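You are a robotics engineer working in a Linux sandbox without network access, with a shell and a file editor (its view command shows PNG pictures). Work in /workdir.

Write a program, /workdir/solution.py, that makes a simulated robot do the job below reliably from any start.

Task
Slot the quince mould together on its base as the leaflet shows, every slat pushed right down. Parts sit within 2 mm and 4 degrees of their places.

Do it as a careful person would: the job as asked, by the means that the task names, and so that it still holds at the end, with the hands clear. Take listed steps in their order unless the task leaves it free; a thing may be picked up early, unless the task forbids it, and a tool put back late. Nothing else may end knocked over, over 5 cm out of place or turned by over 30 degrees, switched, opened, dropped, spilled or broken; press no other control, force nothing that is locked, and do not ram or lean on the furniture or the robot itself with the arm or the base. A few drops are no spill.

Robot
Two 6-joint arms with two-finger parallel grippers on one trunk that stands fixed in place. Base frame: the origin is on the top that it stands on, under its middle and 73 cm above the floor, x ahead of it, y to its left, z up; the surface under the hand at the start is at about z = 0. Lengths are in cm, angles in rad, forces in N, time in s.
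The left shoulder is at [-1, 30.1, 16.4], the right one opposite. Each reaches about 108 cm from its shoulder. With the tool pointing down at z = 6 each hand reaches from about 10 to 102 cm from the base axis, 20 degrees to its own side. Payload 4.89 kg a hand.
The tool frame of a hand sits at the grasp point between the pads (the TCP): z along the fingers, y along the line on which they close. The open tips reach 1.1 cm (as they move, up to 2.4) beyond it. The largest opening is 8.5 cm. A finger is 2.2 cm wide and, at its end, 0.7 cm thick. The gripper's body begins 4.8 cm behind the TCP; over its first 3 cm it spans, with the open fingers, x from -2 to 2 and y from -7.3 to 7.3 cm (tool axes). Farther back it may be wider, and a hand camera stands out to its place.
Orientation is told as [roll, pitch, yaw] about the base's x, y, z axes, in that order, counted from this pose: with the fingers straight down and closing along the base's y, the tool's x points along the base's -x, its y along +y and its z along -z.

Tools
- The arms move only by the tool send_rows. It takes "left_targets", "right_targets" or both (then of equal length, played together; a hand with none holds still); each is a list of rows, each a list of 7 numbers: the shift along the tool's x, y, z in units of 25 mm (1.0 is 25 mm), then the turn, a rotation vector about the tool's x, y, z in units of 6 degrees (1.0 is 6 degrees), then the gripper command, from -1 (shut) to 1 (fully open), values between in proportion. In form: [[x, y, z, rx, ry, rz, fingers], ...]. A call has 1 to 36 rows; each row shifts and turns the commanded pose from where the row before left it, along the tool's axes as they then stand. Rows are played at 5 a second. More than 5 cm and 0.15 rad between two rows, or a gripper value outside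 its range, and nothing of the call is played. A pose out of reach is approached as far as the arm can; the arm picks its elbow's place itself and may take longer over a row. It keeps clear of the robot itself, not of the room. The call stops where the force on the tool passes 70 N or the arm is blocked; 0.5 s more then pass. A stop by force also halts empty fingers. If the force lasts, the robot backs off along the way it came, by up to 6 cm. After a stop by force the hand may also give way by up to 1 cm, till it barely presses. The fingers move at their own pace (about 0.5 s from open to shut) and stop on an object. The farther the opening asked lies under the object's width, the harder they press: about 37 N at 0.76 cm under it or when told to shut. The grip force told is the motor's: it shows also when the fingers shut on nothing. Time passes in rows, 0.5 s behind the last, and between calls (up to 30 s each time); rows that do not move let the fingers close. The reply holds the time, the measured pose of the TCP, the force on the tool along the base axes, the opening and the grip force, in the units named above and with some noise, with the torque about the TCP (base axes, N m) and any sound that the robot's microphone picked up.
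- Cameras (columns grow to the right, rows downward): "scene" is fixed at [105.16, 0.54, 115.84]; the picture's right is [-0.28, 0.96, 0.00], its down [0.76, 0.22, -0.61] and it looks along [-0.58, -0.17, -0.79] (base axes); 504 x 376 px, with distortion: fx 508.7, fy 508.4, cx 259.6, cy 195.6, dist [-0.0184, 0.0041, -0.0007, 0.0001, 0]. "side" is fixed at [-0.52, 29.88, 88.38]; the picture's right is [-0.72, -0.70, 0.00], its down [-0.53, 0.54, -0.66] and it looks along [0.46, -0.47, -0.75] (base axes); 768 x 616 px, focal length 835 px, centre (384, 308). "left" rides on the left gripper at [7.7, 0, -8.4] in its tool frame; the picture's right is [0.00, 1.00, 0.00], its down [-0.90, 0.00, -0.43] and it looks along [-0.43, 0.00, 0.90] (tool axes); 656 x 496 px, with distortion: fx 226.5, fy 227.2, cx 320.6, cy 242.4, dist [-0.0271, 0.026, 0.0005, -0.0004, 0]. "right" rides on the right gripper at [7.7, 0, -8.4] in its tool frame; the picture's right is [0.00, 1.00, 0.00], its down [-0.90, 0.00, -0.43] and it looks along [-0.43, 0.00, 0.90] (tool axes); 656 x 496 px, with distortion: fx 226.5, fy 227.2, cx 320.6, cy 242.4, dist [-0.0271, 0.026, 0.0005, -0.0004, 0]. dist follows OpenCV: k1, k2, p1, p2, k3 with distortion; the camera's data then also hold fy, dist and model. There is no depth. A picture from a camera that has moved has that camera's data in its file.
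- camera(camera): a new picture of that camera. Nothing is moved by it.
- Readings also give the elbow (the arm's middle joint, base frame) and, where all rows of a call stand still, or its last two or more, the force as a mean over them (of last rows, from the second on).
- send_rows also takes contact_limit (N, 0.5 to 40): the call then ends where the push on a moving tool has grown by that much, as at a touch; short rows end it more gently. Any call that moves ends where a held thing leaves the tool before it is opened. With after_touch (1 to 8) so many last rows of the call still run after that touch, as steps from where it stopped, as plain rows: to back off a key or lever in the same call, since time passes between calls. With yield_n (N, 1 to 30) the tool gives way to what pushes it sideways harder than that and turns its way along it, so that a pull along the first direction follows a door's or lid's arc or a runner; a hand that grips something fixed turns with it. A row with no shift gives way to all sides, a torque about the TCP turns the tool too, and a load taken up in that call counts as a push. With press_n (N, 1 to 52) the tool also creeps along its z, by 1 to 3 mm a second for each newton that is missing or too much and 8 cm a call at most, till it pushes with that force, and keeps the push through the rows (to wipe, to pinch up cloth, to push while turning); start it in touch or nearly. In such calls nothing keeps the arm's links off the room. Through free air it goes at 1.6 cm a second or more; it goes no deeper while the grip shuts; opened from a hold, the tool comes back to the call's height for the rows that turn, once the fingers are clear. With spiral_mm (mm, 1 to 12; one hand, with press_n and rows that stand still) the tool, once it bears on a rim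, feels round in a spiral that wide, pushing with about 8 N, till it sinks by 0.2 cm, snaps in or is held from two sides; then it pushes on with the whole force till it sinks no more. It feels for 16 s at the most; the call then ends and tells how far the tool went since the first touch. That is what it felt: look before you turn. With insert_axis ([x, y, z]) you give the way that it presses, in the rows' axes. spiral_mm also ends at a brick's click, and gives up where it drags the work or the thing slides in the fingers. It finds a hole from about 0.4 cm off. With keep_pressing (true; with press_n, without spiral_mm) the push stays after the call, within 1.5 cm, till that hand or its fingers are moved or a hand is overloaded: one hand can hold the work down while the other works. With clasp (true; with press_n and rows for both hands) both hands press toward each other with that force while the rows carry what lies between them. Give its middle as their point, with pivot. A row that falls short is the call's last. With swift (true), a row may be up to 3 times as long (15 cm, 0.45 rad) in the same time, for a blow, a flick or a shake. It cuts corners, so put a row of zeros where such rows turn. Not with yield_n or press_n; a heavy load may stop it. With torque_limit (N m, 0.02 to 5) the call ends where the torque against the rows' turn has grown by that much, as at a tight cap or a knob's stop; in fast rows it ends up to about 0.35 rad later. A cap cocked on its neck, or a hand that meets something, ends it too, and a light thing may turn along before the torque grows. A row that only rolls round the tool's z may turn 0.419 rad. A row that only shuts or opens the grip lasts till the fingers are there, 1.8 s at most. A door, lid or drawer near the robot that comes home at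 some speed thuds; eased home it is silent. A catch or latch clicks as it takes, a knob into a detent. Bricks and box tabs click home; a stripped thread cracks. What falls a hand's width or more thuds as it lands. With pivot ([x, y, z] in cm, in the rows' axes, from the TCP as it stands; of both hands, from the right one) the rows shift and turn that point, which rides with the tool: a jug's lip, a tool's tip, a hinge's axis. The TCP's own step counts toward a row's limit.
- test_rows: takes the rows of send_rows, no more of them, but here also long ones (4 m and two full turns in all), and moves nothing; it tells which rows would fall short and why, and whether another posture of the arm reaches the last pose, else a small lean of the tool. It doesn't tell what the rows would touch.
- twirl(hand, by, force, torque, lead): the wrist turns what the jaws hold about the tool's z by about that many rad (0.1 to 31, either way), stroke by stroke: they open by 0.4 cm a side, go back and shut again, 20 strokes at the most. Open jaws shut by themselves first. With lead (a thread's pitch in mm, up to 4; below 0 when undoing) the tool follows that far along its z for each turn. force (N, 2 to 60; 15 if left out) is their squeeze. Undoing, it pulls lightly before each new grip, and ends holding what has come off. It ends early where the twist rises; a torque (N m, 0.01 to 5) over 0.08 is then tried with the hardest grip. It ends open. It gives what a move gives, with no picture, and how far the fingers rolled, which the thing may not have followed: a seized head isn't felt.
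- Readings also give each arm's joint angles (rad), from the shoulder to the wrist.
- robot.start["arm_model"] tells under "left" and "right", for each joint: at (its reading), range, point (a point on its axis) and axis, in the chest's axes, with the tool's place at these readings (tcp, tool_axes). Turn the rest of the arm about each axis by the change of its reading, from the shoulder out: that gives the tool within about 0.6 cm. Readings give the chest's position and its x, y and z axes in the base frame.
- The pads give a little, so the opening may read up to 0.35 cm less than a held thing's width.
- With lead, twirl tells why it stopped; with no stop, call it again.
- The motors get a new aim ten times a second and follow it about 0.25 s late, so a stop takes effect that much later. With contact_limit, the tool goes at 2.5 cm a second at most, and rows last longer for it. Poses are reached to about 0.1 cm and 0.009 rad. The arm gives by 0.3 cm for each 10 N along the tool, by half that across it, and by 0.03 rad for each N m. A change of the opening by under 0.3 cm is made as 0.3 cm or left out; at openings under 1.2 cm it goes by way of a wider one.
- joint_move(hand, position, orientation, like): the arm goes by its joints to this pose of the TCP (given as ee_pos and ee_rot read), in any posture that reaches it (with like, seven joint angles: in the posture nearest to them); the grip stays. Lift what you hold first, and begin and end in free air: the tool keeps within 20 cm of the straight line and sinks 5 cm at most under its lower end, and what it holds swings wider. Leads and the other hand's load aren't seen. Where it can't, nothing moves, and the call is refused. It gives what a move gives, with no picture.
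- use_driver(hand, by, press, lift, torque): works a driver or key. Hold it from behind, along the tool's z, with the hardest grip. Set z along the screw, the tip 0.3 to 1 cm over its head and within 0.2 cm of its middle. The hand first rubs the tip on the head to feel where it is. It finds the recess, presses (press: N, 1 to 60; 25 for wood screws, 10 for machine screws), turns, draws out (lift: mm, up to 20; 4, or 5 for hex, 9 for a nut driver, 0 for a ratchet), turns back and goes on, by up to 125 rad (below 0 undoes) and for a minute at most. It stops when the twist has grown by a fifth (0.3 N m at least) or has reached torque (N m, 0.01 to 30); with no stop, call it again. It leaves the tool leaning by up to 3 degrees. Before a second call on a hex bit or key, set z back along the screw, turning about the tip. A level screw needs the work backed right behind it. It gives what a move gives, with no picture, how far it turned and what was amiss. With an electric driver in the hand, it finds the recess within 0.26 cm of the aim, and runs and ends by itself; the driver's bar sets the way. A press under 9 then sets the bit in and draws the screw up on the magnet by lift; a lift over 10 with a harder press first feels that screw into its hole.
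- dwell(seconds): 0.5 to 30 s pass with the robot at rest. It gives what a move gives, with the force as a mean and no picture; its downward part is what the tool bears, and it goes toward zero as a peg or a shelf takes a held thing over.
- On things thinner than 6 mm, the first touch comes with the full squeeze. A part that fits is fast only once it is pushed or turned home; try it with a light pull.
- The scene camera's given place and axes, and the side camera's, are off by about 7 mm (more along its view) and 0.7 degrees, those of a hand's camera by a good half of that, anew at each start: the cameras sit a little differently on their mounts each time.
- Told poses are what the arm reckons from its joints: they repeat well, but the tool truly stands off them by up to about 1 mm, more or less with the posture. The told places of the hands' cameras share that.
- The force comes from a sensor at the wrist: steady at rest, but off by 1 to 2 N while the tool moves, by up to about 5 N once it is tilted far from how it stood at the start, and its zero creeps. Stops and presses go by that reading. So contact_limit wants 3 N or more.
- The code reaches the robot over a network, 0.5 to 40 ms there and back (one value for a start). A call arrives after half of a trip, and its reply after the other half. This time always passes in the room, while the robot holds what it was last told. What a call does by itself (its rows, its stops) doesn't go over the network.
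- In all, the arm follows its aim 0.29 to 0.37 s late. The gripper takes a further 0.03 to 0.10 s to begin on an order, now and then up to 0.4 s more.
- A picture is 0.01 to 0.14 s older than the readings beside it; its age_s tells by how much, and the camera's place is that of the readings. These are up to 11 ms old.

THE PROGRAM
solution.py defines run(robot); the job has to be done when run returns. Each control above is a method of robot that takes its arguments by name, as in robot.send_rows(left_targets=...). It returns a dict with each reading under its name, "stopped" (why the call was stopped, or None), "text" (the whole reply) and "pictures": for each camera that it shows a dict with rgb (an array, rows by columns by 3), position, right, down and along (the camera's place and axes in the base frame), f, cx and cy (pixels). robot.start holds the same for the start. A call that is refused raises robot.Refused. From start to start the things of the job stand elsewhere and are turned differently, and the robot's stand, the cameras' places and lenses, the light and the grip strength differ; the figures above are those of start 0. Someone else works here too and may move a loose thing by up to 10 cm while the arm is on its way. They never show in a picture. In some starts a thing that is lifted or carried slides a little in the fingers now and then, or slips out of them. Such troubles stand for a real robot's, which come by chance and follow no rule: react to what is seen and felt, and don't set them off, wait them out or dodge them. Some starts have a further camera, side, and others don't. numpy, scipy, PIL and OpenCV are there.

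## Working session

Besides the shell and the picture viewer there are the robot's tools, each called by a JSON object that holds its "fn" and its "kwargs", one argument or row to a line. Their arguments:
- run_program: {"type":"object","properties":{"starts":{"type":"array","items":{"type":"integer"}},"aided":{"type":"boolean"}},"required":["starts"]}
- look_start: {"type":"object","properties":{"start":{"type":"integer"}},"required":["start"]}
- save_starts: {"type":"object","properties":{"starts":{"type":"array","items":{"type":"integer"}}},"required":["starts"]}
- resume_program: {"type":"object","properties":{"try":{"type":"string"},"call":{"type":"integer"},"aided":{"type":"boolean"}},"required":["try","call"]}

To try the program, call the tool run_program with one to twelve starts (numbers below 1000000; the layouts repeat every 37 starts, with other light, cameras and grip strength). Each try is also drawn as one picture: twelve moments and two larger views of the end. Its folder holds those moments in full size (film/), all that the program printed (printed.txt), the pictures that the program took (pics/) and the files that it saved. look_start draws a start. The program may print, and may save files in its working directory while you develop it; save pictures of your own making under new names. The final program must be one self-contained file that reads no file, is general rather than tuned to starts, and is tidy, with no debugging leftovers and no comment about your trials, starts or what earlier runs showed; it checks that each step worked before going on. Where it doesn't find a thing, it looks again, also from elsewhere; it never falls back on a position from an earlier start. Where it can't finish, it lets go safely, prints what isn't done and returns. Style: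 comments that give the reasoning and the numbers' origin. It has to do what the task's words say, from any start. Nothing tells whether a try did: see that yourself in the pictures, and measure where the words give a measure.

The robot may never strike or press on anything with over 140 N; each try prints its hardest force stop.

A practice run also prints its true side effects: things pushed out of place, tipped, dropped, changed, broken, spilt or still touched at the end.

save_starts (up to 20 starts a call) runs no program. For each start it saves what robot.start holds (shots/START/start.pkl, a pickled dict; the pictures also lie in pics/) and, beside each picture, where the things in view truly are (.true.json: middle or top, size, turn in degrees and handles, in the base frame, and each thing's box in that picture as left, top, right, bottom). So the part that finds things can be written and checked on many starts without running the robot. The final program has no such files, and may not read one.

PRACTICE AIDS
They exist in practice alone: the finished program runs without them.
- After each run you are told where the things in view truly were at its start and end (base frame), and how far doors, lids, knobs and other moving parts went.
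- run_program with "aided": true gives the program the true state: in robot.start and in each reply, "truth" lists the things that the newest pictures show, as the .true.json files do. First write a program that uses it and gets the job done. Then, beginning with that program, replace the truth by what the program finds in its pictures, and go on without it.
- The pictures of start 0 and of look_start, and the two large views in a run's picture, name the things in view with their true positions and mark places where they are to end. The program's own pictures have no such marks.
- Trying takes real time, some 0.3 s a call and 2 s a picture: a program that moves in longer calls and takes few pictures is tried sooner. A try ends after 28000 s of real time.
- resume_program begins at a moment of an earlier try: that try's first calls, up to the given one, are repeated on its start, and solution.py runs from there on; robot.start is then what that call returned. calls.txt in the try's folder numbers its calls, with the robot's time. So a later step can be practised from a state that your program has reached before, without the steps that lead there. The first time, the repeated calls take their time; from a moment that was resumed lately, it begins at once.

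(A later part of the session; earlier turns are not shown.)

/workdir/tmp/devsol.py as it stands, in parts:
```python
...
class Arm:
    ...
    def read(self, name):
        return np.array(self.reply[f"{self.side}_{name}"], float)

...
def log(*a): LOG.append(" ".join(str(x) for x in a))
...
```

```bash
cd /workdir && for s in 84 90 92; do echo == $s; grep -E "^(FOUND|SLIDE|PICK|DELIB|MEET|  sliding|SETBACK)" runs/048_start$s/log.txt | uniq | cut -c1-200 | head -70; done
```

```text
== 84
DELIBERATE DROP at row 4 of 16
SETBACK Setback('the middle rail slipped out of the fingers')
FOUND middle rail [15, 16, 17, 18, 19, 20] (22.56 14.43 4.36 | 0.2 -0.0 6.2) 0.107
PICK left roll 0 (0.00 0.00 -0.67 | 0.0 0.0 0.0) at (22.56 14.42 6.29 | 0.2 -0.0 6.2) 1.2999999999999998 -0.41
DELIBERATE DROP at row 7 of 12
SETBACK Setback('the second thin slat slipped out of the fingers')
FOUND second thin slat [50, 51, 52, 53, 54, 55] (23.42 -26.73 2.53 | -79.8 -0.6 3.0) 0.121
SLIDE right False (32.41 -26.26 5.20 | 0.0 0.0 -87.0) [-3.695 -0.194  0.   ] 9.2
  sliding True [ 0.8  0.4 -0.2]
  sliding True [1.  0.6 0. ]
  sliding True [ 1.4  0.  -0.6]
FOUND second thin slat [57, 58, 59, 60, 61, 62] (21.43 -26.67 1.44 | -128.6 -0.1 -1.0) 0.095
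SLIDE right False (30.73 -26.83 4.40 | 0.0 0.0 -1.0) [-3.699  0.065  0.   ] 9.3
  sliding True [-0.3 -0.1 -0.2]
  sliding True [ 0.4 -0.9 -0.2]
  sliding True [-0.2 -0.9 -0.3]
FOUND second thin slat [64, 65, 66, 67, 68] (18.38 -26.60 1.39 | 127.9 -0.0 179.1) 0.122
SLIDE right False (27.68 -26.75 4.40 | 0.0 0.0 -0.9) [-3.7   0.06  0.  ] 9.8
  sliding True [-0.2 -0.2 -0.1]
  sliding True [ 0.1  0.3 -1.4]
  sliding True [ 0.   0.1 -1.2]
FOUND second thin slat [70, 71, 72, 73, 74] (15.37 -26.55 1.38 | 127.5 -0.0 179.2) 0.135
SLIDE right False (24.58 -26.68 4.63 | 17.2 0.2 89.2) [-3.7    0.055  0.   ] 11.1
  sliding True [ 0.2 -0.4 -0.2]
  sliding True [ 0.6 -0.2  0.1]
  sliding True [ 1.  -0.2  0.3]
FOUND second thin slat [76, 77, 78, 79, 80] (12.21 -26.55 1.40 | 126.1 0.1 179.0) 0.134
== 90
DELIBERATE DROP at row 4 of 15
SETBACK Setback('the second side rail slipped out of the fingers')
FOUND second side rail [33, 34, 35, 36, 37, 38] (27.79 18.10 4.41 | -0.0 0.0 -7.3) 0.116
PICK left roll 0 (0.00 0.00 -0.66 | 0.0 0.0 0.0) at (27.79 18.10 6.35 | -0.0 0.0 -7.3) 2.8 -0.97
DELIBERATE DROP at row 6 of 12
SETBACK Setback('the first thin slat slipped out of the fingers')
FOUND first thin slat [54, 55, 56, 57, 58, 59] (28.13 -25.08 1.72 | 43.4 0.0 -170.9) 0.067
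SLIDE right False (37.02 -23.65 5.20 | 0.0 0.0 -80.9) [-6.122 -0.981 -0.   ] 4.6
  sliding True [ 0.3  0.9 -1.3]
  sliding True [-0.1  0.8 -1.2]
  sliding True [-0.5  0.6 -1.1]
  sliding True [-0.4  1.2 -1.3]
  sliding True [-0.4  0.7 -0.9]
FOUND first thin slat [61, 62, 63, 64, 65, 66] (22.83 -25.93 1.70 | 42.5 0.2 -170.7) 0.14
PICK right roll 0 (-3.60 0.00 0.23 | 0.0 0.0 0.0) at (19.00 -24.85 3.51 | -42.5 -0.2 9.3) 2.4 2.68
MEET right (24.40 -1.76 26.76 | 45.0 0.0 0.0) taker roll -1 (3.60 0.58 -2.25 | -90.0 0.0 0.0) (31.60 0.41 25.41 | -45.0 0.0 0.0)
MEET left (31.60 0.41 25.41 | -45.0 0.0 0.0) taker roll 0 (2.40 0.00 -0.47 | 0.0 0.0 0.0) (25.60 -1.26 26.26 | -45.0 0.0 180.0)
DELIBERATE DROP at row 6 of 13
SETBACK Setback('the first end slat slipped out of the fingers')
FOUND first end slat [92, 93, 94, 95, 96, 97] (29.61 -25.99 1.54 | 59.8 0.2 3.5) 0.086
FOUND first end slat [98, 99, 100, 101, 102, 103] (29.66 -25.98 1.50 | 59.0 0.3 3.6) 0.135
SLIDE right False (38.94 -25.40 4.40 | 0.0 0.0 3.6) [-3.693 -0.23   0.   ] 7.9
  sliding True [ 0.1  0.5 -0.5]
  sliding True [ 0.   0.4 -0.7]
  sliding True [ 0.9  1.1 -0.2]
FOUND first end slat [105, 106, 107, 108, 109, 110] (26.59 -26.26 1.51 | 57.5 0.0 2.9) 0.144
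SLIDE right False (35.88 -25.78 4.40 | 0.0 0.0 2.9) [-3.695 -0.19   0.   ] 8.7
  sliding True [0.3 0.7 0.1]
  sliding True [ 0.1  0.4 -0.2]
  sliding True [-0.1  0.3 -0.6]
FOUND first end slat [112, 113, 114, 115, 116, 117] (23.57 -26.53 1.53 | 57.4 0.1 1.9) 0.147
SLIDE right False (33.48 -26.23 2.83 | -17.2 0.6 -88.2) [-11.694  -0.38    0.   ] 8.9
  sliding True [ 0.9  0.  -0.9]
  sliding True [ 0.4 -0.5 -0.5]
  sliding True [ 0.2 -0.2 -1. ]
  sliding True [1.2 0.  0. ]
  sliding True [ 0.2 -0.4 -0.2]
  sliding True [ 0.9 -0.2 -0.7]
  sliding True [ 1.6 -0.1 -0.3]
FOUND first end slat [122, 123, 124, 125, 126, 127] (14.07 -26.70 1.55 | -58.2 -0.3 -179.2) 0.086
FOUND first end slat [128, 129, 130, 131] (14.07 -26.70 1.49 | 57.1 -0.2 0.7) 0.116
SLIDE right False (23.98 -26.59 2.83 | -17.2 0.2 -89.3) [-3.7   -0.044  0.   ] 7.8
  sliding True [ 0.1 -0.3 -1.5]
  sliding True [ 0.1 -0.6 -0.6]
  sliding True [-0.3  0.1 -0.8]
SETBACK Setback('the right arm was held up')
== 92
DELIBERATE DROP at row 7 of 16
SETBACK Setback('the first side rail slipped out of the fingers')
FOUND first side rail [23, 24, 25, 26, 27, 28] (29.42 3.52 2.32 | -74.8 -5.6 -163.8) 0.158
PICK left roll -1 (-7.30 1.46 -2.60 | -90.0 0.0 0.0) at (22.47 1.90 4.44 | -15.2 5.6 16.2) 7.0 0.95
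MEET left (20.70 1.03 26.03 | -45.0 0.0 0.0) taker roll 0 (0.00 0.00 -0.66 | 0.0 0.0 0.0) (28.00 -1.37 26.37 | 45.0 0.0 0.0)
SETBACK Setback('the second side rail could not be lined up')
DELIBERATE DROP at row 4 of 10
SETBACK Setback('the first thin slat slipped out of the fingers')
FOUND first thin slat [84, 85, 86, 87, 88, 89] (28.98 -34.76 2.97 | 3.7 0.2 180.0) 0.083
FOUND first thin slat [90, 91, 92, 93, 94, 95] (29.02 -34.59 2.96 | 0.2 0.2 -0.2) 0.064
PICK right roll 0 (2.40 0.00 -0.47 | 0.0 0.0 0.0) at (31.38 -34.65 4.76 | -3.7 -0.2 -0.0) 2.4 -1.07
DELIBERATE DROP at row 4 of 8
SETBACK Setback('the first end slat slipped out of the fingers')
FOUND first end slat [117, 118, 119, 120, 121, 122] (29.24 -30.03 2.99 | 0.5 -0.1 -0.3) 0.113
PICK right roll 0 (2.40 0.00 -0.46 | 0.0 0.0 0.0) at (31.64 -30.06 4.79 | 0.5 -0.1 -0.3) 2.8 -1.05
```

```bash
cd /workdir && ls runs/048_start84/pics | sed -n 50,66p; cat tmp/mont.py; cat tmp/p4.py; cat src/b_scene.py
```

```text
075_left.png
079_left.json
079_left.png
087_left.json
087_left.png
090_left.json
090_left.png
093_left.json
093_left.png
095_left.json
095_left.png
097_left.json
097_left.png
110_left.json
110_left.png
113_left.json
113_left.png
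import sys
from PIL import Image, ImageDraw
run,out,cols,W=sys.argv[1],sys.argv[2],int(sys.argv[3]),int(sys.argv[4]); names=sys.argv[5:]
H=W*496//656
im=Image.new('RGB',(W*cols,H*((len(names)+cols-1)//cols)))
for i,n in enumerate(names):
    p=Image.open(f'/workdir/runs/{run}/pics/{n}.png').resize((W,H),Image.LANCZOS)
    ImageDraw.Draw(p).text((4,4),n,fill=(255,255,0))
    im.paste(p,((i%cols)*W,(i//cols)*H))
im.save(out)
# the slides that the planner prefers in logged situations, under different weights for cramped places
import sys,re,glob,pickle,numpy as np
sys.path.insert(0,'/workdir/tmp')
import devsol as M
from devsol import *
def cases(pattern):
    for f in sorted(glob.glob(f'/workdir/runs/{pattern}/log.txt')):
        try: St={s['shot']:s for s in pickle.load(open(f.replace('log.txt','states.pkl'),'rb'))}
        except Exception: continue
        best=None; leaf=None
        for l in open(f):
            if l.startswith('leaflet') and leaf is None: leaf=float(l.split()[1])
            m=re.match(r'FOUND (.*) \[(\d+),.*\((.*)\) (\S+)',l)
            if m and (best is None or float(m.group(4))>best[0]): best=(float(m.group(4)),int(m.group(2)),np.array(m.group(3).replace('|','').split(),float))
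            if l.startswith(('PICK','SETBACK')): best=None
            if l.startswith('SLIDE') and best:
                s=St[best[1]]; sc=Scene()
                for b,T in zip(sc.boards,s['boards']): b.pose=T
                for p,w,se,le in zip(sc.parts,s['where'],s['seen'],s['lean']): p.where,p.seen,p.lean=w,se,le
                sc.leaflet=[(at(leaf-1.2,-10)@pitched(.35)@at(10,0,13),np.array([10,24,16]))]
                part=sc.parts[s['part']]; v=best[2]; T=np.eye(4); T[:3,:3]=Rotation.from_euler('xyz',np.radians(v[3:])).as_matrix(); T[:3,3]=v[:3]; T=T@at(z=part.height/2)
                obs=sc.boxes(part)+[box((-2,14),(34,50),(0,24)),box((-2,14),(-50,-34),(0,24)),box((-13,8),(-6,6),(0,90)),box((-50,150),(-100,100),(-10,0))]
                yield f.split('/')[3],part,T,obs,l.strip(),v
                best=None
if __name__=='__main__':
    for run,part,T,obs,l,v in cases(sys.argv[1]):
        print(run,part.name,v,'|',l[:90]); W=slides(part,T,obs); seen=set(); rows=[]
        for w in sorted(W,key=lambda w:w.cost):
            key=(w.on_top,tuple(w.shift.round(0)))
            if key in seen: continue
            seen.add(key); d=w.shift*(1-0.7/norm(w.shift))
            rows.append('%s%s c%.1f cr%.1f hand%.1f'%('top' if w.on_top else '',w.shift[:2].round(0),w.cost,cramped(pose(d)@levelled(T,0)),cramped(w.hand)))
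        print('    ',' ; '.join(rows[:7]))


# ------------------------------------------------------------------ what is known of the table
class Scene:
    """The boards and parts, and where the pictures last showed them."""

    def __init__(self):
        self.base = Board("base", (13.0, 8.5), BASE_TOP)
        self.rail_holder = Board("rail holder", (12.7, 7.2), HOLDER_TOP)
        self.slat_holder = Board("slat holder", (8.7, 9.6), HOLDER_TOP)
        self.boards = [self.base, self.rail_holder, self.slat_holder]
        # In the leaflet's order: the rails, the two thin slats, the two end slats.
        # The holders have the thick parts in their outer slots, as the mould will.
        self.rails = [Part(name, True, RAIL_PLACES[k][1], self.rail_holder, k - 1,
                           at(0, RAIL_PLACES[k][0], MOULD_HEIGHT))
                      for name, k in (("middle rail", 1), ("first side rail", 0), ("second side rail", 2))]
        self.slats = [Part(name, False, SLAT_PLACES[k][1], self.slat_holder, 1.5 - k,
                           at(SLAT_PLACES[k][0], 0, MOULD_HEIGHT, np.pi / 2))
                      for name, k in (("first thin slat", 1), ("second thin slat", 2),
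                                      ("first end slat", 0), ("second end slat", 3))]
        self.parts = self.rails + self.slats
        self.leaflet = []  # a box round it, once it has been seen
        self.fence = 40.0  # a hand that keeps short of this x can't touch the leaflet

    def standing_on(self, board):
        """The parts that stand in the board, with their poses in its frame."""
        if board is self.base:
            return [(p, p.place) for p in self.parts if p.where == "base"]
        return [(p, p.slot) for p in self.parts if p.where == "holder" and p.holder is board]

    def grooves(self, board):
        """The rim of each groove or slot in the board, with the part that goes there."""
        if board is self.base:
            homes = [(p, p.place) for p in self.rails]
        else:
            homes = [(p, p.slot) for p in self.parts if p.holder is board]
        return {p: rectangle(T[1, 3], p.length / 2 + PLAY, p.thickness / 2 + PLAY, DARKER, inward=True)
                for p, T in homes}

    def todo(self):
        return [part for part in self.parts if part.where != "base"]

    def rails_locked(self):
        """Once a slat is in, no rail can be lifted out."""
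        return any(slat.where == "base" for slat in self.slats)

    def shift_rail(self, rail, x):
        """A rail sits at x along its groove. The slats' places follow the mean of the three rails."""
        for slat in self.slats:
            slat.place[0, 3] += (x - rail.place[0, 3]) / len(self.rails)
        rail.place[0, 3] = x

    def poses(self, without=None):
        """The parts on the table whose poses are known, with these."""
        poses = [(p, board.pose @ T @ p.lean) for board in self.boards if board.pose is not None
                 for p, T in self.standing_on(board)]
        poses += [(p, p.seen) for p in self.parts if p.where == "loose" and p.seen is not None]
        return [(p, T) for p, T in poses if p is not without]

    def boxes(self, without=None):
        """All that is known to stand on the table."""
        boards = [board.box() for board in self.boards if board.pose is not None]
        return self.leaflet + boards + [p.box(T) for p, T in self.poses(without)]

    def edges(self, view, without=None):
        """Points, close together, on all edges of known things that this view may show."""
        edges = [moved(p.outline()[0], T) for p, T in self.poses(without)]
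        for board in self.boards:
            if board.pose is not None:
                rim = rectangle(0, *board.half, RIM)
                marks = [rim, moved(rim, at(z=-board.top)), *self.grooves(board).values()]
                edges.append(moved(np.vstack(marks + [flowers()] * (board is self.base)), board.pose))
        edges = np.vstack(edges)
        edges = edges[view.sees(edges[:, :3], self.boxes(without), margin=0)]
        return np.vstack([edges + np.c_[s * edges[:, 3:6], np.zeros((len(edges), 7))] for s in (-0.15, 0, 0.15)])

    def spot_leaflet(self, views):
        """The leaflet faces the robot and leans back by 0.35 rad. Its foot is the nearest paper beyond the base."""
        paper = []
        for view in views:
            grid, redness, seen = view.plan(0)
            patches = seen & (np.abs(redness - 0.13) < 0.05)
            # Where wood blurs into the cloth it has paper's colour too, but only in thin lines.
            paper.append(grid[cv2.erode(patches.astype(np.uint8), np.ones((9, 3))) > 0])
        paper = np.vstack(paper)
        paper = paper[(paper[:, 0] > self.base.pose[0, 3] + 6) & (np.abs(paper[:, 1] - self.base.pose[1, 3]) < 35)]
        if len(paper) < 200:
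            return
        foot = np.percentile(paper[:, 0], 1)
        right, left = np.percentile(paper[paper[:, 0] < foot + 2, 1], (1, 99))
        log("leaflet", foot, right, left)  # DBG
        # It is 42 wide, and what is not seen of that may be on either side. The erosion has taken 1.2 off the foot.
        if left - right > 30 or not self.leaflet:
            middle = at(foot - 1.2, (left + right) / 2) @ pitched(0.35) @ at(10, 0, 13)
            self.leaflet, self.fence = [(middle, np.array([10, 42 - min(left - right, 40) / 2, 16]))], foot - 5

    def board_model(self, board):
        """The edges by which a board is known: its rim, its empty grooves, and a holder's parts.

        The base's flowers count too, until slats stand round them and put them in the shade.
        Seen from beyond one of its sides, a board meets the cloth not at the rim but at that side's foot.
        """
        standing = self.standing_on(board)
        marks = [rim for p, rim in self.grooves(board).items() if p not in dict(standing)]
        if board is self.base and all(p.is_rail for p, _ in standing):
            marks.append(flowers())
        held = [] if board is self.base else standing

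        def model(view, T):
            rim = rectangle(0, *board.half, RIM)
            rim[np.sum((apply(inv(T), view.eye) - rim[:, :3]) * rim[:, 6:9], 1) > 0, 2] = -board.top
            edges = np.vstack([rim, *marks, *(moved(p.top_edges(apply(inv(T @ Q), view.eye)), Q) for p, Q in held)])
            return edges[view.sees(apply(T, edges[:, :3]), [p.box(T @ Q) for p, Q in standing])]
        return model

    def spot(self, views, board, search=0.0):
        """The board's pose in these views, or None. It is looked for where it was, then up to search from there."""
        model, view = self.board_model(board), views[0]
        # Boards lie flat, but an uncalibrated camera makes them seem up to 1 off the table.
        spread = [1, 1, 0.1, 0.004, 0.004, 0.1] if view.calibrated else [1, 1, 0.4, 0.015, 0.015, 0.1]

        def fits():
            if board.pose is not None:
                yield fit(views, model, board.pose, spread, (3, 2, 1.5, 1.5))
                yield fit(views, model, board.pose, spread, (10, 6, 3, 1.5, 1.5))
            if search:
                last = np.eye(4) if board.pose is None else board.pose
                starts = [facing(T, yaw_of(last)) for T in view.wood_blocks(board.half, board.top)
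                          if norm((T - last)[:2, 3]) < search]
                starts = [fit(views, model, T, spread, (12, 8, 5)).pose for T in starts]
                starts = [levelled(T, board.top if view.calibrated else T[2, 3]) for T in starts]
                tried = sorted((fit(views, model, T, spread) for T in starts), key=lambda f: -f.share)
                yield from tried
                # A fit that has the grooves right can settle a petal's width off along them.
                for rough, x in product(sorted(tried, key=lambda f: -f.count)[:2], (-1, 1)):
                    yield fit(views, model, rough.pose @ at(x), spread)

        # A wrong fit can match half the edges in one view, but not in several at once.
        # A holder's dark parts show fewer of their edges than the base does.
        best = Fit(None, 0.45 if len(views) > 1 else 0.62 if board is self.base else 0.55, 0)
        for found in fits():
            log(" spot", view.no, board.name, fmt(found.pose), round(found.share, 2), found.count)  # DBG
            if found.share > best.share and found.count > 80:
                best = found
            if best.share > 0.85:
                break
        if best.pose is not None:
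            board.pose = levelled(best.pose, board.top)
        return best.pose

    def stands_at(self, views, part, T):
        """Fit of a part that should stand at T. In its groove it may lean by 0.18 rad, and a little more if knocked."""
        foot, others = at(z=-part.height), self.boxes(without=part)

        def model(view, Q):
            edges = part.top_edges(apply(inv(Q), view.eye))
            return edges[view.sees(apply(Q, edges[:, :3]), others, margin=0)]

        fits = [fit(views, model, T @ foot @ rolled(lean) @ inv(foot), [0.1, 0.15, 0.2, 0, 0.02, 0.01], (4, 2, 1.5))
                for lean in (0, -0.06, 0.06, -0.12, 0.12, -0.18, 0.18, -0.24, 0.24)]
        # A leaning pose has to fit clearly better than the upright one.
        return max(fits, key=lambda f: f.share + 0.15 * (f is fits[0]))

    def review(self, views):
        """After a fall: note anew how the boards lie, which may be 10 off by now, and how their parts lean."""
        self.spot_leaflet(views)
        for board in self.boards:
            if self.spot(views, board) is None:
                self.spot(views, board, search=12)
            for part, T in self.standing_on(board):
                found = self.stands_at(views, part, board.pose @ T)
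                part.lean = inv(board.pose @ T) @ found.pose if found.share > 0.4 else np.eye(4)


class InHand:
    """A held part in a picture of that hand's camera, which looks along its top and between the fingers."""

    def __init__(self, view, part):
        self.view, self.part = view, part
        end, side = part.length / 2, part.thickness / 2
        self.beyond = np.vstack([edge((s * (end + 0.2), y, 0), (s * (end + 1.2), y, 0), (0, y / side, 0), ANY)
                                 for s in (-1, 1) for y in (-side, side)])

    def in_sight(self, T, edges):
        """The edges that are not between the pads or behind the gripper's body, whose rim is at x = -2, z = 5.3."""
        points, to_hand = apply(T, edges[:, :3]), inv(self.view.hand)
        (x, _, z), eye = apply(to_hand, points).T, apply(to_hand, self.view.eye)
        clear = (z - eye[2]) * (-2 - eye[0]) < (x - eye[0]) * (5.3 - eye[2])
        return edges[self.view.frames(points) & clear & (np.abs(x) > 1.5)]

    def model(self, view, T):
        return self.in_sight(T, self.part.top_edges(apply(inv(T), view.eye)))

    def score(self, T, blur):
        """How well the picture bears the pose out, 0 to 1: half by the long edges, half by those across them.

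        An end that is out of sight counts as plain wood. At a true end, unlike at a shadow, the long edges stop.
        """
        edges = self.model(self.view, T)
        across = np.abs(edges[:, 4]) > 0.5
        found = self.view.support(moved(edges, T), blur) - PLAIN
        nearness = norm(apply(T, edges[:, :3]) - self.view.eye, axis=1) ** -2
        long = np.average(found[~across], weights=nearness[~across])
        both_ends = 2 * self.part.thickness // 0.12  # so many points of top_edges
        cross = found[across].sum() / max(across.sum(), both_ends)
        going_on = self.view.support(moved(self.in_sight(T, self.beyond), T), blur) - PLAIN
        return PLAIN + (long + cross - going_on.clip(0).sum() / len(self.beyond)) / 2

    def near(self, T):
        """The score and the grasp of the best fit within about 1 mm of T."""
        T = fit([self.view], self.model, T, (0.1, 0.05, 0.05, 0, 0.005, 0.005), (3, 1.5, 1.5)).pose
        return self.score(T, SHARP), inv(self.view.hand) @ T

    def along(self, T):
        """The same for a part whose place along its length may be up to 3 cm off T. A step is about a pixel."""
        shifts = np.arange(-3, 3, 0.03)
        rough = np.array([self.score(T @ at(x), WIDE) for x in shifts])
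        found = []
        for _ in range(4):
            x = shifts[rough.argmax()]
            rough[np.abs(shifts - x) < 0.15] = 0
            found.append(self.near(T @ at(x)))
        self.all = found  # DBG
        return max(found, key=lambda option: option[0])
```

View /workdir/runs/048_start84/film.png

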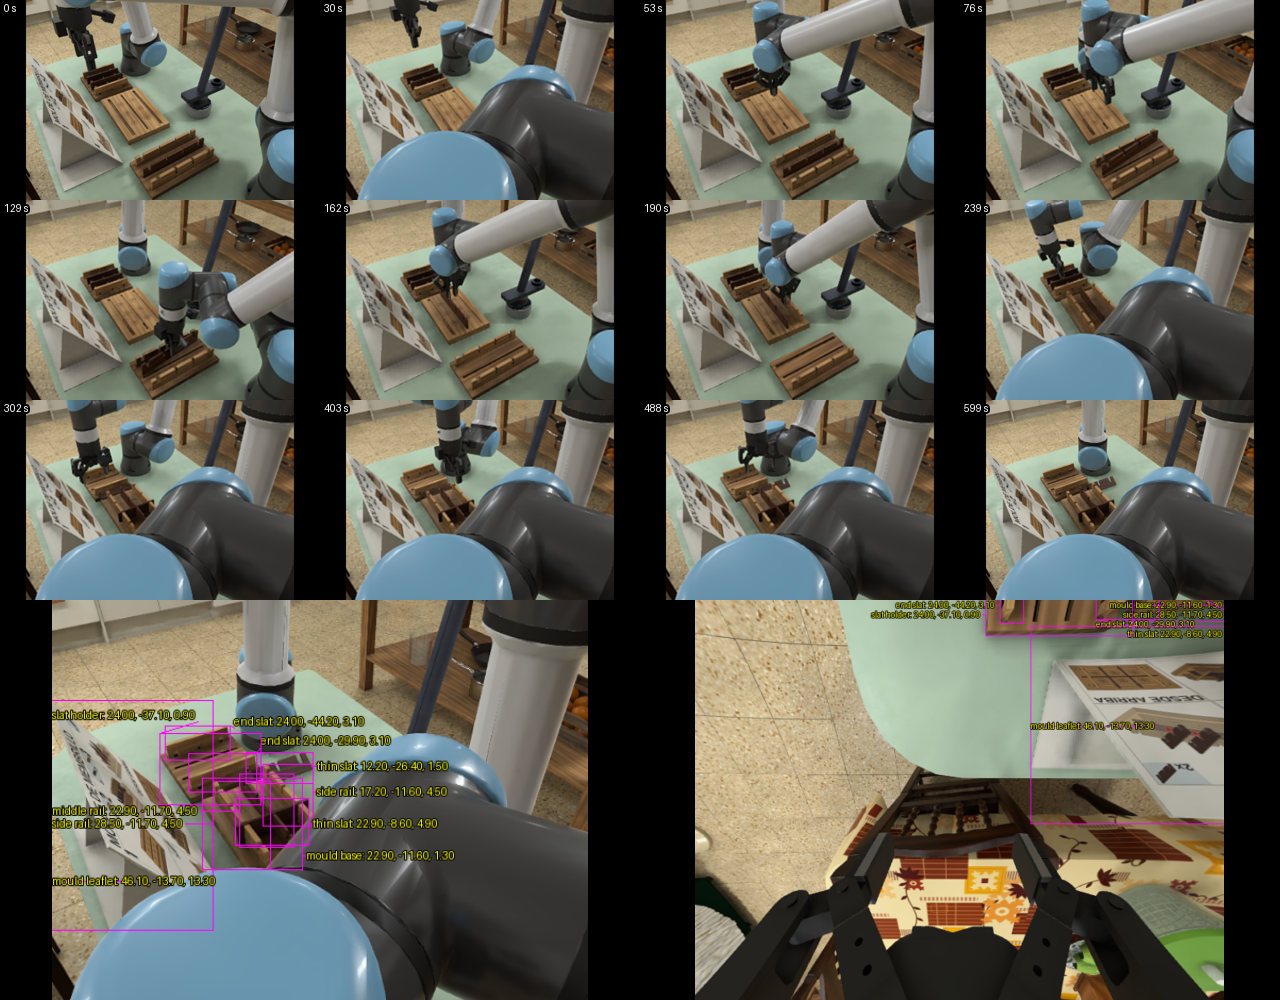

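```bash
cd /workdir && tail -14 runs/048_start90/log.txt | cut -c1-250; tail -12 runs/048_start90/calls.txt | cut -c1-250; sed -n 1,140p src/a_geom.py
```

```text
  no reach right (22.62 -31.27 17.00 | 0.0 0.0 -80.2) (row 9: the arm would meet the robot's body; short by 0.2 cm and 0.087
NOTE 1123.7 right hand out of reach, approached as far as the arm can row 7 (row 7: the arm would meet the robot's body; short by 1.5 cm and 0.0 rad)
SETBACK Setback('the right arm was held up')
  no reach right (22.62 -31.27 17.00 | 0.0 0.0 -80.2) (row 7: the arm would meet the robot's body; short by 0.2 cm and 0.087
NOTE 1134.7 right hand out of reach, approached as far as the arm can row 8 (row 8: the arm would meet the robot's body; short by 1.4 cm and 0.0 rad)
SETBACK Setback('the right arm was held up')
  no reach right (22.62 -31.27 17.00 | 0.0 0.0 -80.2) (row 8: the arm would meet the robot's body; short by 0.2 cm and 0.087
NOTE 1146.1 right hand out of reach, approached as far as the arm can row 8 (row 8: the arm would meet the robot's body; short by 1.2 cm and 0.0 rad)
SETBACK Setback('the right arm was held up')
  no reach right (22.62 -31.27 17.00 | 0.0 0.0 -80.2) (row 7: the arm would meet the robot's body; short by 0.1 cm and 0.07 
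NOTE 1157.0 right hand out of reach, approached as far as the arm can row 7 (row 7: the arm would meet the robot's body; short by 1.4 cm and 0.0 rad)
SETBACK Setback('the right arm was held up')
NOTE 1160.0 right hand out of reach, approached as far as the arm can row 1 (row 1: the arm would meet the robot's body; short by 3.2 cm and 0.0 rad)
NOTE 1160.8 right hand out of reach, approached as far as the arm can row 1 (row 1: the arm would meet the robot's body; short by 3.4 cm and 0.0 rad)
679 1148.1 s send_rows
680 1148.2 s test_rows
681 1151.5 s send_rows
682 1151.5 s camera
683 1151.6 s test_rows
684 1151.7 s test_rows
685 1154.9 s send_rows
686 1155.0 s camera
687 1157.0 s send_rows
688 1159.1 s send_rows
689 1160.0 s send_rows
690 1160.8 s send_rows
"""Slot the quince mould together: three rails into the base's grooves, then four slats into their notches.

All seeing is done with the hands' cameras, by laying edge models of the boards and parts on the pictures.
A groove leaves only 0.6 mm either way, so each camera is first calibrated on the base. A part is taken from
its holder, lined up in pictures that show both it and the base, and set in by touch. A part that slides in the
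fingers is measured anew. One that falls is searched for, picked up and, if need be, turned upright between the
two hands. At the end the whole mould is looked over.

Lengths are in cm, angles in rad, forces in N. A pose is a 4 x 4 matrix. A hand's frame is the tool's frame
turned half round its y, so that a hand that points straight down has the same axes as the robot's base.
"""
from collections import namedtuple
from contextlib import suppress
from itertools import permutations, product

import cv2
import numpy as np
from numpy.linalg import inv, norm
from scipy.ndimage import gaussian_filter1d
from scipy.optimize import least_squares
from scipy.spatial.transform import Rotation

# The mould's sizes, as measured in close pictures. The places are those in the leaflet's view from above.
BASE_TOP = 2.6
GROOVE_DEPTH = 0.7
PLAY = 0.06  # between a rail and its groove, all round
MOULD_HEIGHT = 4.5  # from the base's top to the top of rails and slats
THICK, THIN = 1.0, 0.6
NOTCH_DEPTH = 2.3
NOTCH_PLAY = 0.045  # on each side
BEVEL = 0.2  # at a notch's mouth
RAIL_PLACES = ((-5.6, THICK), (0.0, THIN), (5.6, THICK))  # across the base, with the thickness that goes there
SLAT_PLACES = ((-9.3, THICK), (-3.1, THIN), (3.1, THIN), (9.3, THICK))  # along the base
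HOLDER_TOP = 1.8
HOLDER_FLOOR = 0.8  # of its slots
HOLDER_PITCH = 4.8  # from slot to slot

# The table that the robot is fixed to, in y, as the pictures show it. The base lies near its middle.
TABLE_MIDDLE, TABLE_HALF = -10.0, 57.0

# The robot's figures, from its description.
FLIP = np.diag([-1.0, 1.0, -1.0])  # from a hand's axes to the tool's
MOUNT = np.array([[0, 0.9023, 0.4311, -7.7],  # the told pose of a hand's camera in the hand's frame
                  [1, 0, 0, 0],
                  [0, 0.4311, -0.9023, 8.4],
                  [0, 0, 0, 1]])
SHOULDER = (-1.0, 30.1)  # the left one
MAX_OPENING = 8.5
TIP = 2.4  # how far the shut fingertips reach beyond the TCP
FINGER = 1.15  # half a finger's width, with half a millimetre to spare
SCATTER = np.repeat([0.08, 0.006], 3)  # the part of a miss of the arm's aim that may be mere chance

# Heights of the TCP.
CARRY_Z = 14.5  # a carried rail hangs 4.5 below it, and so clears the mould's top at 7.1 by 3
SEARCH_Z = 17.0  # clears parts that lie on others, and a pixel is still only 1 mm
SURVEY_Z = 30.0  # the fingers clear the leaflet, which is 27 high, and a board is seen with all round it
MEETING = (28.0, 0.0, 25.0)  # for a part that changes hands: between the arms, well short of the leaflet

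# How far the top of a part may be off its seat: along, across and up.
SEATED = (0.25, 0.22, 0.35)  # the task's 2 mm, and what the pictures may add to that in each direction
LEANING = (0.25, 1.25, 0.35)  # the play lets a rail lean by 0.18 rad in its groove, or 0.95 at its top
PROUD = (0.25, 0.25, 1.5)  # a slat that has entered the notches but is not down

# How many small steps aside a part is aimed after 0, 1, 2 ... misses, in case the pictures mislead each time.
DITHER = (0, 0, 1, -1, 2, -2)

# Pictures.
WOOD = 0.2  # a redness between that of paper and that of wood, see View.redness
SHARP, WIDE = 0.8, 1.5  # how many pixels an edge may be off, for a fitted pose and for a rough one
PLAIN = 0.3  # what the grain of plain wood scores in an edge map, where a sharp edge scores 1
CELL = 0.33  # the grid of a picture that is redrawn as a plan: two pixels from SURVEY_Z


class Trouble(Exception):
    """A step has failed in a way that the program cannot mend."""


class Setback(Exception):
    """A step has failed, and is worth another try."""


# ------------------------------------------------------------------ poses
def pose(shift=(0, 0, 0), turn=(0, 0, 0)):
    """The pose with this origin and this rotation vector."""
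    T = np.eye(4)
    T[:3, :3] = Rotation.from_rotvec(turn).as_matrix()
    T[:3, 3] = shift
    return T


def twist(T):
    """The origin and the rotation vector of a pose."""
    return np.r_[T[:3, 3], Rotation.from_matrix(T[:3, :3]).as_rotvec()]


def at(x=0.0, y=0.0, z=0.0, yaw=0.0):
    return pose((x, y, z), (0, 0, yaw))


def rolled(angle):
    return pose(turn=(angle, 0, 0))


def pitched(angle):
    return pose(turn=(0, angle, 0))


def apply(T, points):
    return np.asarray(points, float) @ T[:3, :3].T + T[:3, 3]


def apply_all(poses, points, shift=True):
    """The points under each of the poses. Without shift they are directions."""
    return np.einsum("nij,mj->nmi", poses[:, :3, :3], points) + shift * poses[:, None, :3, 3]


def yaw_of(T):
    return np.arctan2(T[1, 0], T[0, 0])


def wrap(angle, period=2 * np.pi):
    return (angle + period / 2) % period - period / 2


def levelled(T, z):
    """T without its tilt, at height z."""
    return at(T[0, 3], T[1, 3], z, yaw_of(T))


def facing(T, yaw=0.0):
    """T or T turned half round, whichever points nearer to the given yaw. Boards and parts are alike both ways."""
    return T if abs(wrap(yaw_of(T) - yaw)) <= np.pi / 2 else T @ at(yaw=np.pi)


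def aslant(T, angle):
    """T turned by that angle about its z, to the side that is easier on the wrist."""
    return T @ at(yaw=-np.copysign(angle, yaw_of(T)))


# ------------------------------------------------------------------ boxes: (pose, half size)
```

```bash
cd /workdir && sed -n 140,330p src/a_geom.py
```

```text
# ------------------------------------------------------------------ boxes: (pose, half size)
def box(x, y, z):
    """The box that spans these three ranges."""
    low, high = np.transpose([x, y, z])
    return pose((low + high) / 2), np.abs(high - low) / 2


def carried(T, boxes):
    return [(T @ Q, half) for Q, half in boxes]


def tip_reach(opening):
    """The fingers swing on links 5.72 long, so their tips reach 2.4 beyond the TCP when shut and 1.1 when open."""
    return np.sqrt(5.72 ** 2 - (opening / 2 - 0.55) ** 2) - 3.28


def gripper(opening):
    """Fingers, knuckles and body in the hand's frame, as described and as the hand's own camera shows them."""
    y, z = opening / 2, -tip_reach(opening)
    links = (FINGER, 0.9, 0, 1), (FINGER, 1.45, 1, 4.2), (1.9, 3.2, 4.2, 6.2), (1.4, 4.8 - 0.2 * opening, 5.2, 7)
    fingers = [box((-wide, wide), (s * y, s * (y + thick)), (z + low, z + high))
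               for wide, thick, low, high in links for s in (-1, 1)]
    span = 6.1 + 0.15 * opening
    return fingers + [box((-2, 2), (-span, span), (4.6, 8.2)), box((-3.4, 3.4), (-3.8, 3.8), (6.1, 12.7))]


def whole_hand(opening):
    """The gripper with its camera and the wrist."""
    return gripper(opening) + [box((-10, 0), (-3, 3), (6.8, 12)), box((-6, 6), (-6, 6), (14, 30))]


def cramped(hand):
    """How far the hand is inside the space before a shoulder that neither arm can fold into, as test_rows maps it."""
    x, y, _ = apply(hand, (0, 0, 16))
    return max(23.5 - np.hypot(x - 6, abs(y) - 39), 0)


def clearance(poses, boxes, obstacles):
    """For each pose, the least gap between the boxes that it carries and the obstacles; not above 0 if they meet."""
    gaps = np.full(len(poses), np.inf)
    for (T, own), (Q, other) in product(boxes, obstacles):
        relative = inv(Q) @ poses @ T
        R = relative[:, :3, :3]
        # Two boxes that don't meet are parted along an axis of one of them, or across one axis of each.
        mine = R.transpose(0, 2, 1)
        crossed = np.cross(mine[:, :, None], np.eye(3)).reshape(-1, 9, 3) + (1e-9, 0, 0)
        axes = np.hstack([mine, np.broadcast_to(np.eye(3), R.shape), crossed / norm(crossed, axis=2, keepdims=True)])
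        apart = np.abs(axes @ relative[:, :3, 3:])[..., 0] - np.abs(axes @ R) @ own - np.abs(axes) @ other
        gaps = np.minimum(gaps, apart.max(1))
    return gaps


def free_path(eye, rays, boxes, margin):
    """How far each unit ray from eye gets before it meets one of the boxes, grown by margin."""
    distance = np.full(len(rays), 1e3)
    for T, half in boxes:
        start, ray = apply(inv(T), eye), rays @ T[:3, :3] + 1e-12
        a, b = (-half - margin - start) / ray, (half + margin - start) / ray
        enter, leave = np.minimum(a, b).max(1), np.maximum(a, b).min(1)
        distance = np.where((enter < leave) & (leave > 0), np.minimum(distance, enter), distance)
    return distance


# ------------------------------------------------------------------ edge models
# A model has a row for each point on an edge: the point, the edge's direction, its outward side, and its kind.
# The kinds: any change of colour; darker on the outward side; a thin dark line; wood against the cloth.
ANY, DARKER, LINE, RIM = range(4)


def edge(a, b, out, kind, step=0.3, trim=0.2):
    """The edge from a to b, without its ends, where other edges blur into it."""
    a, b = np.array(a, float), np.array(b, float)
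    length = norm(b - a)
    along = (b - a) / length
    s = np.linspace(trim, length - trim, max(3, int(length / step)))
    return np.hstack([a + s[:, None] * along, np.tile(np.r_[along, out, kind], (len(s), 1))])


def rectangle(y, hx, hy, kind, inward=False):
    """A level rectangle with half sides hx and hy, round the point (0, y)."""
    k = -1 if inward else 1
    sides = []
    for s in (-1, 1):
        sides.append(edge((-hx, y + s * hy, 0), (hx, y + s * hy, 0), (0, s * k, 0), kind))
        sides.append(edge((s * hx, y - hy, 0), (s * hx, y + hy, 0), (s * k, 0, 0), kind, step=0.2))
    return np.vstack(sides)


def flowers():
    """The petals' outer arcs of the six flowers on the base, as measured. They fix its place along the grooves."""
    def ray(angles):
        return np.stack([np.cos(angles), np.sin(angles), 0 * angles], -1).reshape(-1, 3)

    petal, arc = np.meshgrid(np.arange(6) * np.pi / 3, np.linspace(-1.5, 1.5, 7))
    out = ray(petal + arc)
    ring = np.hstack([0.98 * ray(petal) + 0.445 * out, np.cross((0, 0, 1), out), out, np.full((len(out), 1), LINE)])
    return np.vstack([ring + np.r_[x, y, np.zeros(8)] for x in (-6.125, 0, 6.125) for y in (-2.71, 2.71)])


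def moved(edges, T):
    R = T[:3, :3]
    return np.hstack([apply(T, edges[:, :3]), edges[:, 3:6] @ R.T, edges[:, 6:9] @ R.T, edges[:, 9:]])


class Part:
    """A rail or a slat. Its frame is in the middle of its top edge, x along it and z up."""

    def __init__(self, name, is_rail, thickness, holder, slot, place):
        self.name, self.is_rail, self.thickness, self.holder = name, is_rail, thickness, holder
        self.length, self.height = (23.0, 5.2) if is_rail else (15.0, 4.5)
        self.slot = at(y=slot * HOLDER_PITCH, z=HOLDER_FLOOR - HOLDER_TOP + self.height)  # in the holder's frame
        self.place = place  # in the base's frame
        # The usual grasp: deep, and on a slat 2.4 off its middle so that the fingers go between the rails.
        self.hold = at(0, 0, 0.7) if is_rail else at(-2.4, 0, 0.5)

        self.where = "holder"  # then "hand", "base", or "loose" if it is anywhere else
        self.grasp = None  # its pose in the hand's frame
        self.width = thickness  # what the fingers span in that grasp
        self.ready = True  # whether it can be set in from that grasp
        self.sure = False  # whether it is known to sit in the fingers as grasp says
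        self.score = 0.0  # how well that grasp fitted the picture when it was last known
        self.misses = 0  # failed tries to set it in or pass it on from that grasp
        self.lean = np.eye(4)  # how it stands off upright in its slot or groove
        self.seen = None  # its pose when it was last seen loose
        self.near = None  # where to begin the search for it
        self.slid = []  # each try to slide it: where it lay, whether from on top, and which way
        self.in_vain = []  # the hand's poses in the tries to pick it up that failed

        # The corners go clockwise round the face. A rail has its notches on top, a slat has them below.
        cuts = [-self.length / 2]
        for x, width in SLAT_PLACES if is_rail else RAIL_PLACES:
            cuts += [x - width / 2 - NOTCH_PLAY, x + width / 2 + NOTCH_PLAY]
        cuts.append(self.length / 2)
        corners = np.array([(x, 0, z) for a, b in zip(cuts[::2], cuts[1::2]) for x, z in (
            (a, -NOTCH_DEPTH), (a, -BEVEL), (a + BEVEL, 0), (b - BEVEL, 0), (b, -BEVEL), (b, -NOTCH_DEPTH))])
        corners[[0, -1], 2] = -self.height
        self.corners = corners if is_rail else corners * (-1, 1, -1) - (0, 0, self.height)
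        self.sides = list(zip(self.corners, np.roll(self.corners, -1, axis=0)))

    def lose(self, near):
        """Note that it is somewhere on the table, likely near this pose."""
        self.where, self.lean, self.seen, self.near = "loose", np.eye(4), None, near[:2, 3].copy()

    def within(self, T, seat, tolerance):
        """Whether at T it is upright and its top is that near to the seat, out to its last notches."""
        ends = np.array([[-1, 0, 0], [1, 0, 0]]) * (SLAT_PLACES if self.is_rail else RAIL_PLACES)[-1][0]
        off = apply(inv(facing(seat, yaw_of(T))) @ T, ends) - ends
        return T[2, 2] > 0.9 and (np.abs(off) < tolerance).all()

    def flat(self, T, ground=0.0):
        """The pose that is nearest to T of those in which it lies flat on ground of that height."""
        x, y, _ = apply(T, (0, 0, -self.height / 2))
        middle = at(x, y, ground + self.thickness / 2, yaw_of(T)) @ rolled(np.copysign(np.pi / 2, T[2, 1]))
        return middle @ at(z=self.height / 2)

    def box(self, T):
        return T @ at(z=-self.height / 2), np.array([self.length, self.thickness, self.height]) / 2

    def outline(self):
        """The edges round both faces, and for each the normals of the two sides from which it can be seen."""
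        edges, normals = [], []
        for a, b in self.sides:
            if norm(b - a) > 0.5:
                out = np.cross(b - a, (0, 1, 0)) / norm(b - a)
                # An edge within a notch shows only from its own face's side.
                outer = abs(a[2] - b[2]) > 3 or abs(a[2] + b[2] + self.height) > self.height - 0.01
                for face in np.array([(0, -1, 0), (0, 1, 0)]):
                    half = face * self.thickness / 2
                    edges.append(edge(a + half, b + half, out, ANY, step=0.45))
                    normals += [(face, out if outer else face)] * len(edges[-1])
        return np.vstack(edges), np.array(normals)

    def top_edges(self, eye):
        """The top's long edges, and those edges across the thickness that show from the point eye."""
        half = np.array([0, self.thickness / 2, 0])
        edges = [edge(a + s * half, b + s * half, s * half, ANY, trim=0.1)
                 for a, b in self.sides if a[2] == b[2] == 0 for s in (-1, 1)]
        face = self.corners[:, ::2].astype(np.float32)
        sight = (eye - self.corners)[:, ::2]
        sight /= norm(sight, axis=1, keepdims=True)
        taken = []
        for k in np.argsort(np.abs(self.corners[:, 2] + BEVEL)):
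            corner = self.corners[k]
            clear = all(cv2.pointPolygonTest(face, tuple(corner[::2] + d * sight[k]), False) < 0
                        for d in (0.05, 0.3, 0.6, 1.2, 2.0))
            # Edges less than 3 px or 0.014 rad apart blur into one, and the bevel's lower one is the stronger.
            if clear and corner[2] > -3 and all(norm(sight[k] - other) > 0.014 for other in taken):
                taken.append(sight[k])
                edges.append(edge(corner - half, corner + half, (1, 0, 0), ANY, step=0.12, trim=0.13))
        return np.vstack(edges)
```

```bash
cd /workdir && for f in runs/*/log.txt; do if ! grep -q DELIBERATE $f && grep -q "^FOUND" $f; then echo "== $f"; grep -E "^(FOUND|SETBACK)" $f | uniq | cut -c1-150 | head -14; fi; done | head -150; ls runs | cut -d_ -f1 | uniq -c | tr '\n' ';'
```

```text
== runs/024_start40/log.txt
SETBACK Setback('the first side rail is not in its place')
FOUND first side rail [28, 29, 30, 31, 32, 33] (38.80 -11.94 4.86 | -7.3 2.0 68.8) 0.083
FOUND middle rail [41, 42, 43, 44, 45, 46] (34.51 -8.89 4.41 | -10.7 -0.1 -111.1) 0.072
SETBACK Setback('the second side rail slipped out of the fingers')
FOUND second side rail [73, 74, 75, 76, 77, 78] (37.06 21.49 3.40 | -0.1 -0.1 -178.5) 0.079
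SETBACK Setback('the second side rail slipped out of the fingers')
FOUND second side rail [80, 81, 82, 83, 84, 85] (37.13 21.49 3.40 | 0.0 0.1 1.6) 0.079
SETBACK Setback('the second side rail slipped out of the fingers')
FOUND second side rail [87, 88, 89, 90, 91, 92] (37.28 21.49 3.38 | 0.1 0.0 1.8) 0.079
== runs/024_start46/log.txt
SETBACK Setback('the second thin slat slipped out of the fingers')
FOUND second thin slat [41, 42, 43, 44, 45, 46] (40.54 -37.65 2.04 | -89.8 -0.1 0.6) 0.165
== runs/025_start43/log.txt
SETBACK Setback('the second side rail slipped out of the fingers')
FOUND second side rail [32, 33, 34, 35, 36, 37] (32.47 21.23 3.36 | 1.7 0.1 0.2) 0.056
SETBACK Setback('the second end slat slipped out of the fingers')
FOUND second end slat [73, 74, 75, 76, 77, 78] (32.80 -43.41 3.54 | 0.6 4.0 178.7) 0.08
== runs/032_start50/log.txt
SETBACK Setback('the second end slat is not in its slot')
FOUND second end slat [62, 63, 64, 65, 66, 67] (32.10 -44.02 2.96 | 0.3 0.1 172.5) 0.1
== runs/032_start55/log.txt
SETBACK Setback('the first side rail slipped out of the fingers')
FOUND first side rail [25, 26, 27, 28, 29, 30] (27.35 11.53 3.38 | 0.6 -0.0 -0.1) 0.083
SETBACK Setback('the first end slat slipped out of the fingers')
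FOUND first end slat [70, 71, 72, 73, 74, 75] (29.21 -29.74 2.99 | 0.3 0.1 179.5) 0.115
== runs/032_start56/log.txt
SETBACK Setback('the second end slat slipped out of the fingers')
FOUND second end slat [64, 65, 66, 67, 68, 69] (37.50 -42.72 3.52 | 0.5 3.8 167.5) 0.087
== runs/033_start61/log.txt
SETBACK Setback('the second side rail slipped out of the fingers')
FOUND second side rail [30, 31, 32, 33, 34, 35] (31.37 18.48 4.41 | 0.4 0.0 4.5) 0.111
      1 002;      1 004;      1 005;      1 006;      1 007;      8 008;      1 009;     12 010;      4 011;     12 012;     12 013;      4 014;      1 015;      1 016;      1 017;      1 018;      1 019;      1 020;      8 021;      1 022;      6 023;     12 024;      6 025;      1 026;      1 027;      1 028;      1 029;     10 030;      8 031;     12 032;     12 033;     12 034;      1 035;      5 036;      1 037;      6 038;      6 039;      4 040;      4 041;     12 042;     12 043;      1 044;      6 045;      8 046;      1 047;      6 048;
```

```bash
cd /workdir && python3 - <<'E'
import glob,re
# all drops (forced or not) of slats: first found pose after the drop
n=0
for f in sorted(glob.glob('runs/0[34]*/log.txt')):
    L=open(f).read().splitlines(); done=open(f.replace('log.txt','printed.txt')).read().strip()[:60]
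    for i,l in enumerate(L):
        if l.startswith('SETBACK') and 'slipped' in l and 'slat' in l:
            name=re.search(r"the (.*) slipped",l).group(1)
            best=None
            seq=[]
            for m in L[i+1:]:
                if m.startswith('FOUND '+name):
                    s=float(m.split()[-1])
                    if not seq and (best is None or s>best[0]): best=(s,m)
                if m.startswith(('PICK','SLIDE')):
                    seq.append(m.split()[0][0])
                    if m.startswith('PICK'): break
                if m.startswith('SETBACK') and 'slipped' in m: break
            if best:
                p=re.search(r'\((.*)\)',best[1]).group(1)
                v=[float(x) for x in p.replace('|','').split()]
                if -30<v[1]<-20 and v[2]<2.2: print(f.split('/')[1],name,p,''.join(seq),'|',done)
                n+=1
print(n)
E
```

```text
034_start74 first thin slat 33.10 -24.68 0.23 | 91.3 0.9 -178.8  | Not done: the first thin slat lies where no hand can get at 
036_start74 first thin slat 33.51 -24.68 0.21 | 91.8 0.7 -179.9 SSSSSSSSS | Not done: the first thin slat lies where no hand can get at 
036_start77 first thin slat 36.94 -25.72 1.55 | -133.4 0.2 3.5 SSSSS | Not done: the first thin slat lies where no hand can get at 
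038_start74 first thin slat 34.26 -24.49 0.14 | -88.3 1.1 0.4 SSS | Not done: the first thin slat lies where no hand can get at 
038_start77 first thin slat 39.78 -25.56 1.50 | 132.3 -1.0 -176.8 SSSS | Not done: the first thin slat lies where no hand can get at 
039_start74 first thin slat 34.05 -24.60 0.30 | 90.0 0.0 -178.1 SP | 
039_start77 first thin slat 24.98 -24.71 0.30 | -90.0 0.0 3.2 P | 
039_start82 second thin slat 28.13 -26.35 1.72 | -51.4 -1.8 -180.0 SSSSSSSSSSSSSSSSS | Not done: the second thin slat lies where no hand can get at
041_start74 first thin slat 34.54 -24.51 0.30 | 90.0 0.0 -177.3 SP | 
045_start105 first end slat 30.39 -25.13 1.88 | 69.3 -4.4 -11.6 SP | 
045_start108 second thin slat 31.40 -24.88 1.75 | 44.8 0.1 174.7 SP | Not done: the second end slat lies where no hand can get at 
046_start108 second thin slat 32.65 -24.93 1.75 | 44.2 0.2 175.6 SP | 
046_start84 second thin slat 23.57 -25.82 1.81 | -141.6 0.3 179.2 SSP | 
046_start99 first end slat 36.65 -23.83 1.78 | -103.6 5.8 16.8 SSSP | 
048_start105 first thin slat 32.77 -24.46 2.17 | 50.3 5.2 177.3 SSSP | 
048_start90 first thin slat 28.13 -25.08 1.72 | 43.4 0.0 -170.9 SP | Not done: the right arm was held up. Not in place: first end
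048_start90 first end slat 29.66 -25.98 1.50 | 59.0 0.3 3.6 SSSS | Not done: the right arm was held up. Not in place: first end
93
```

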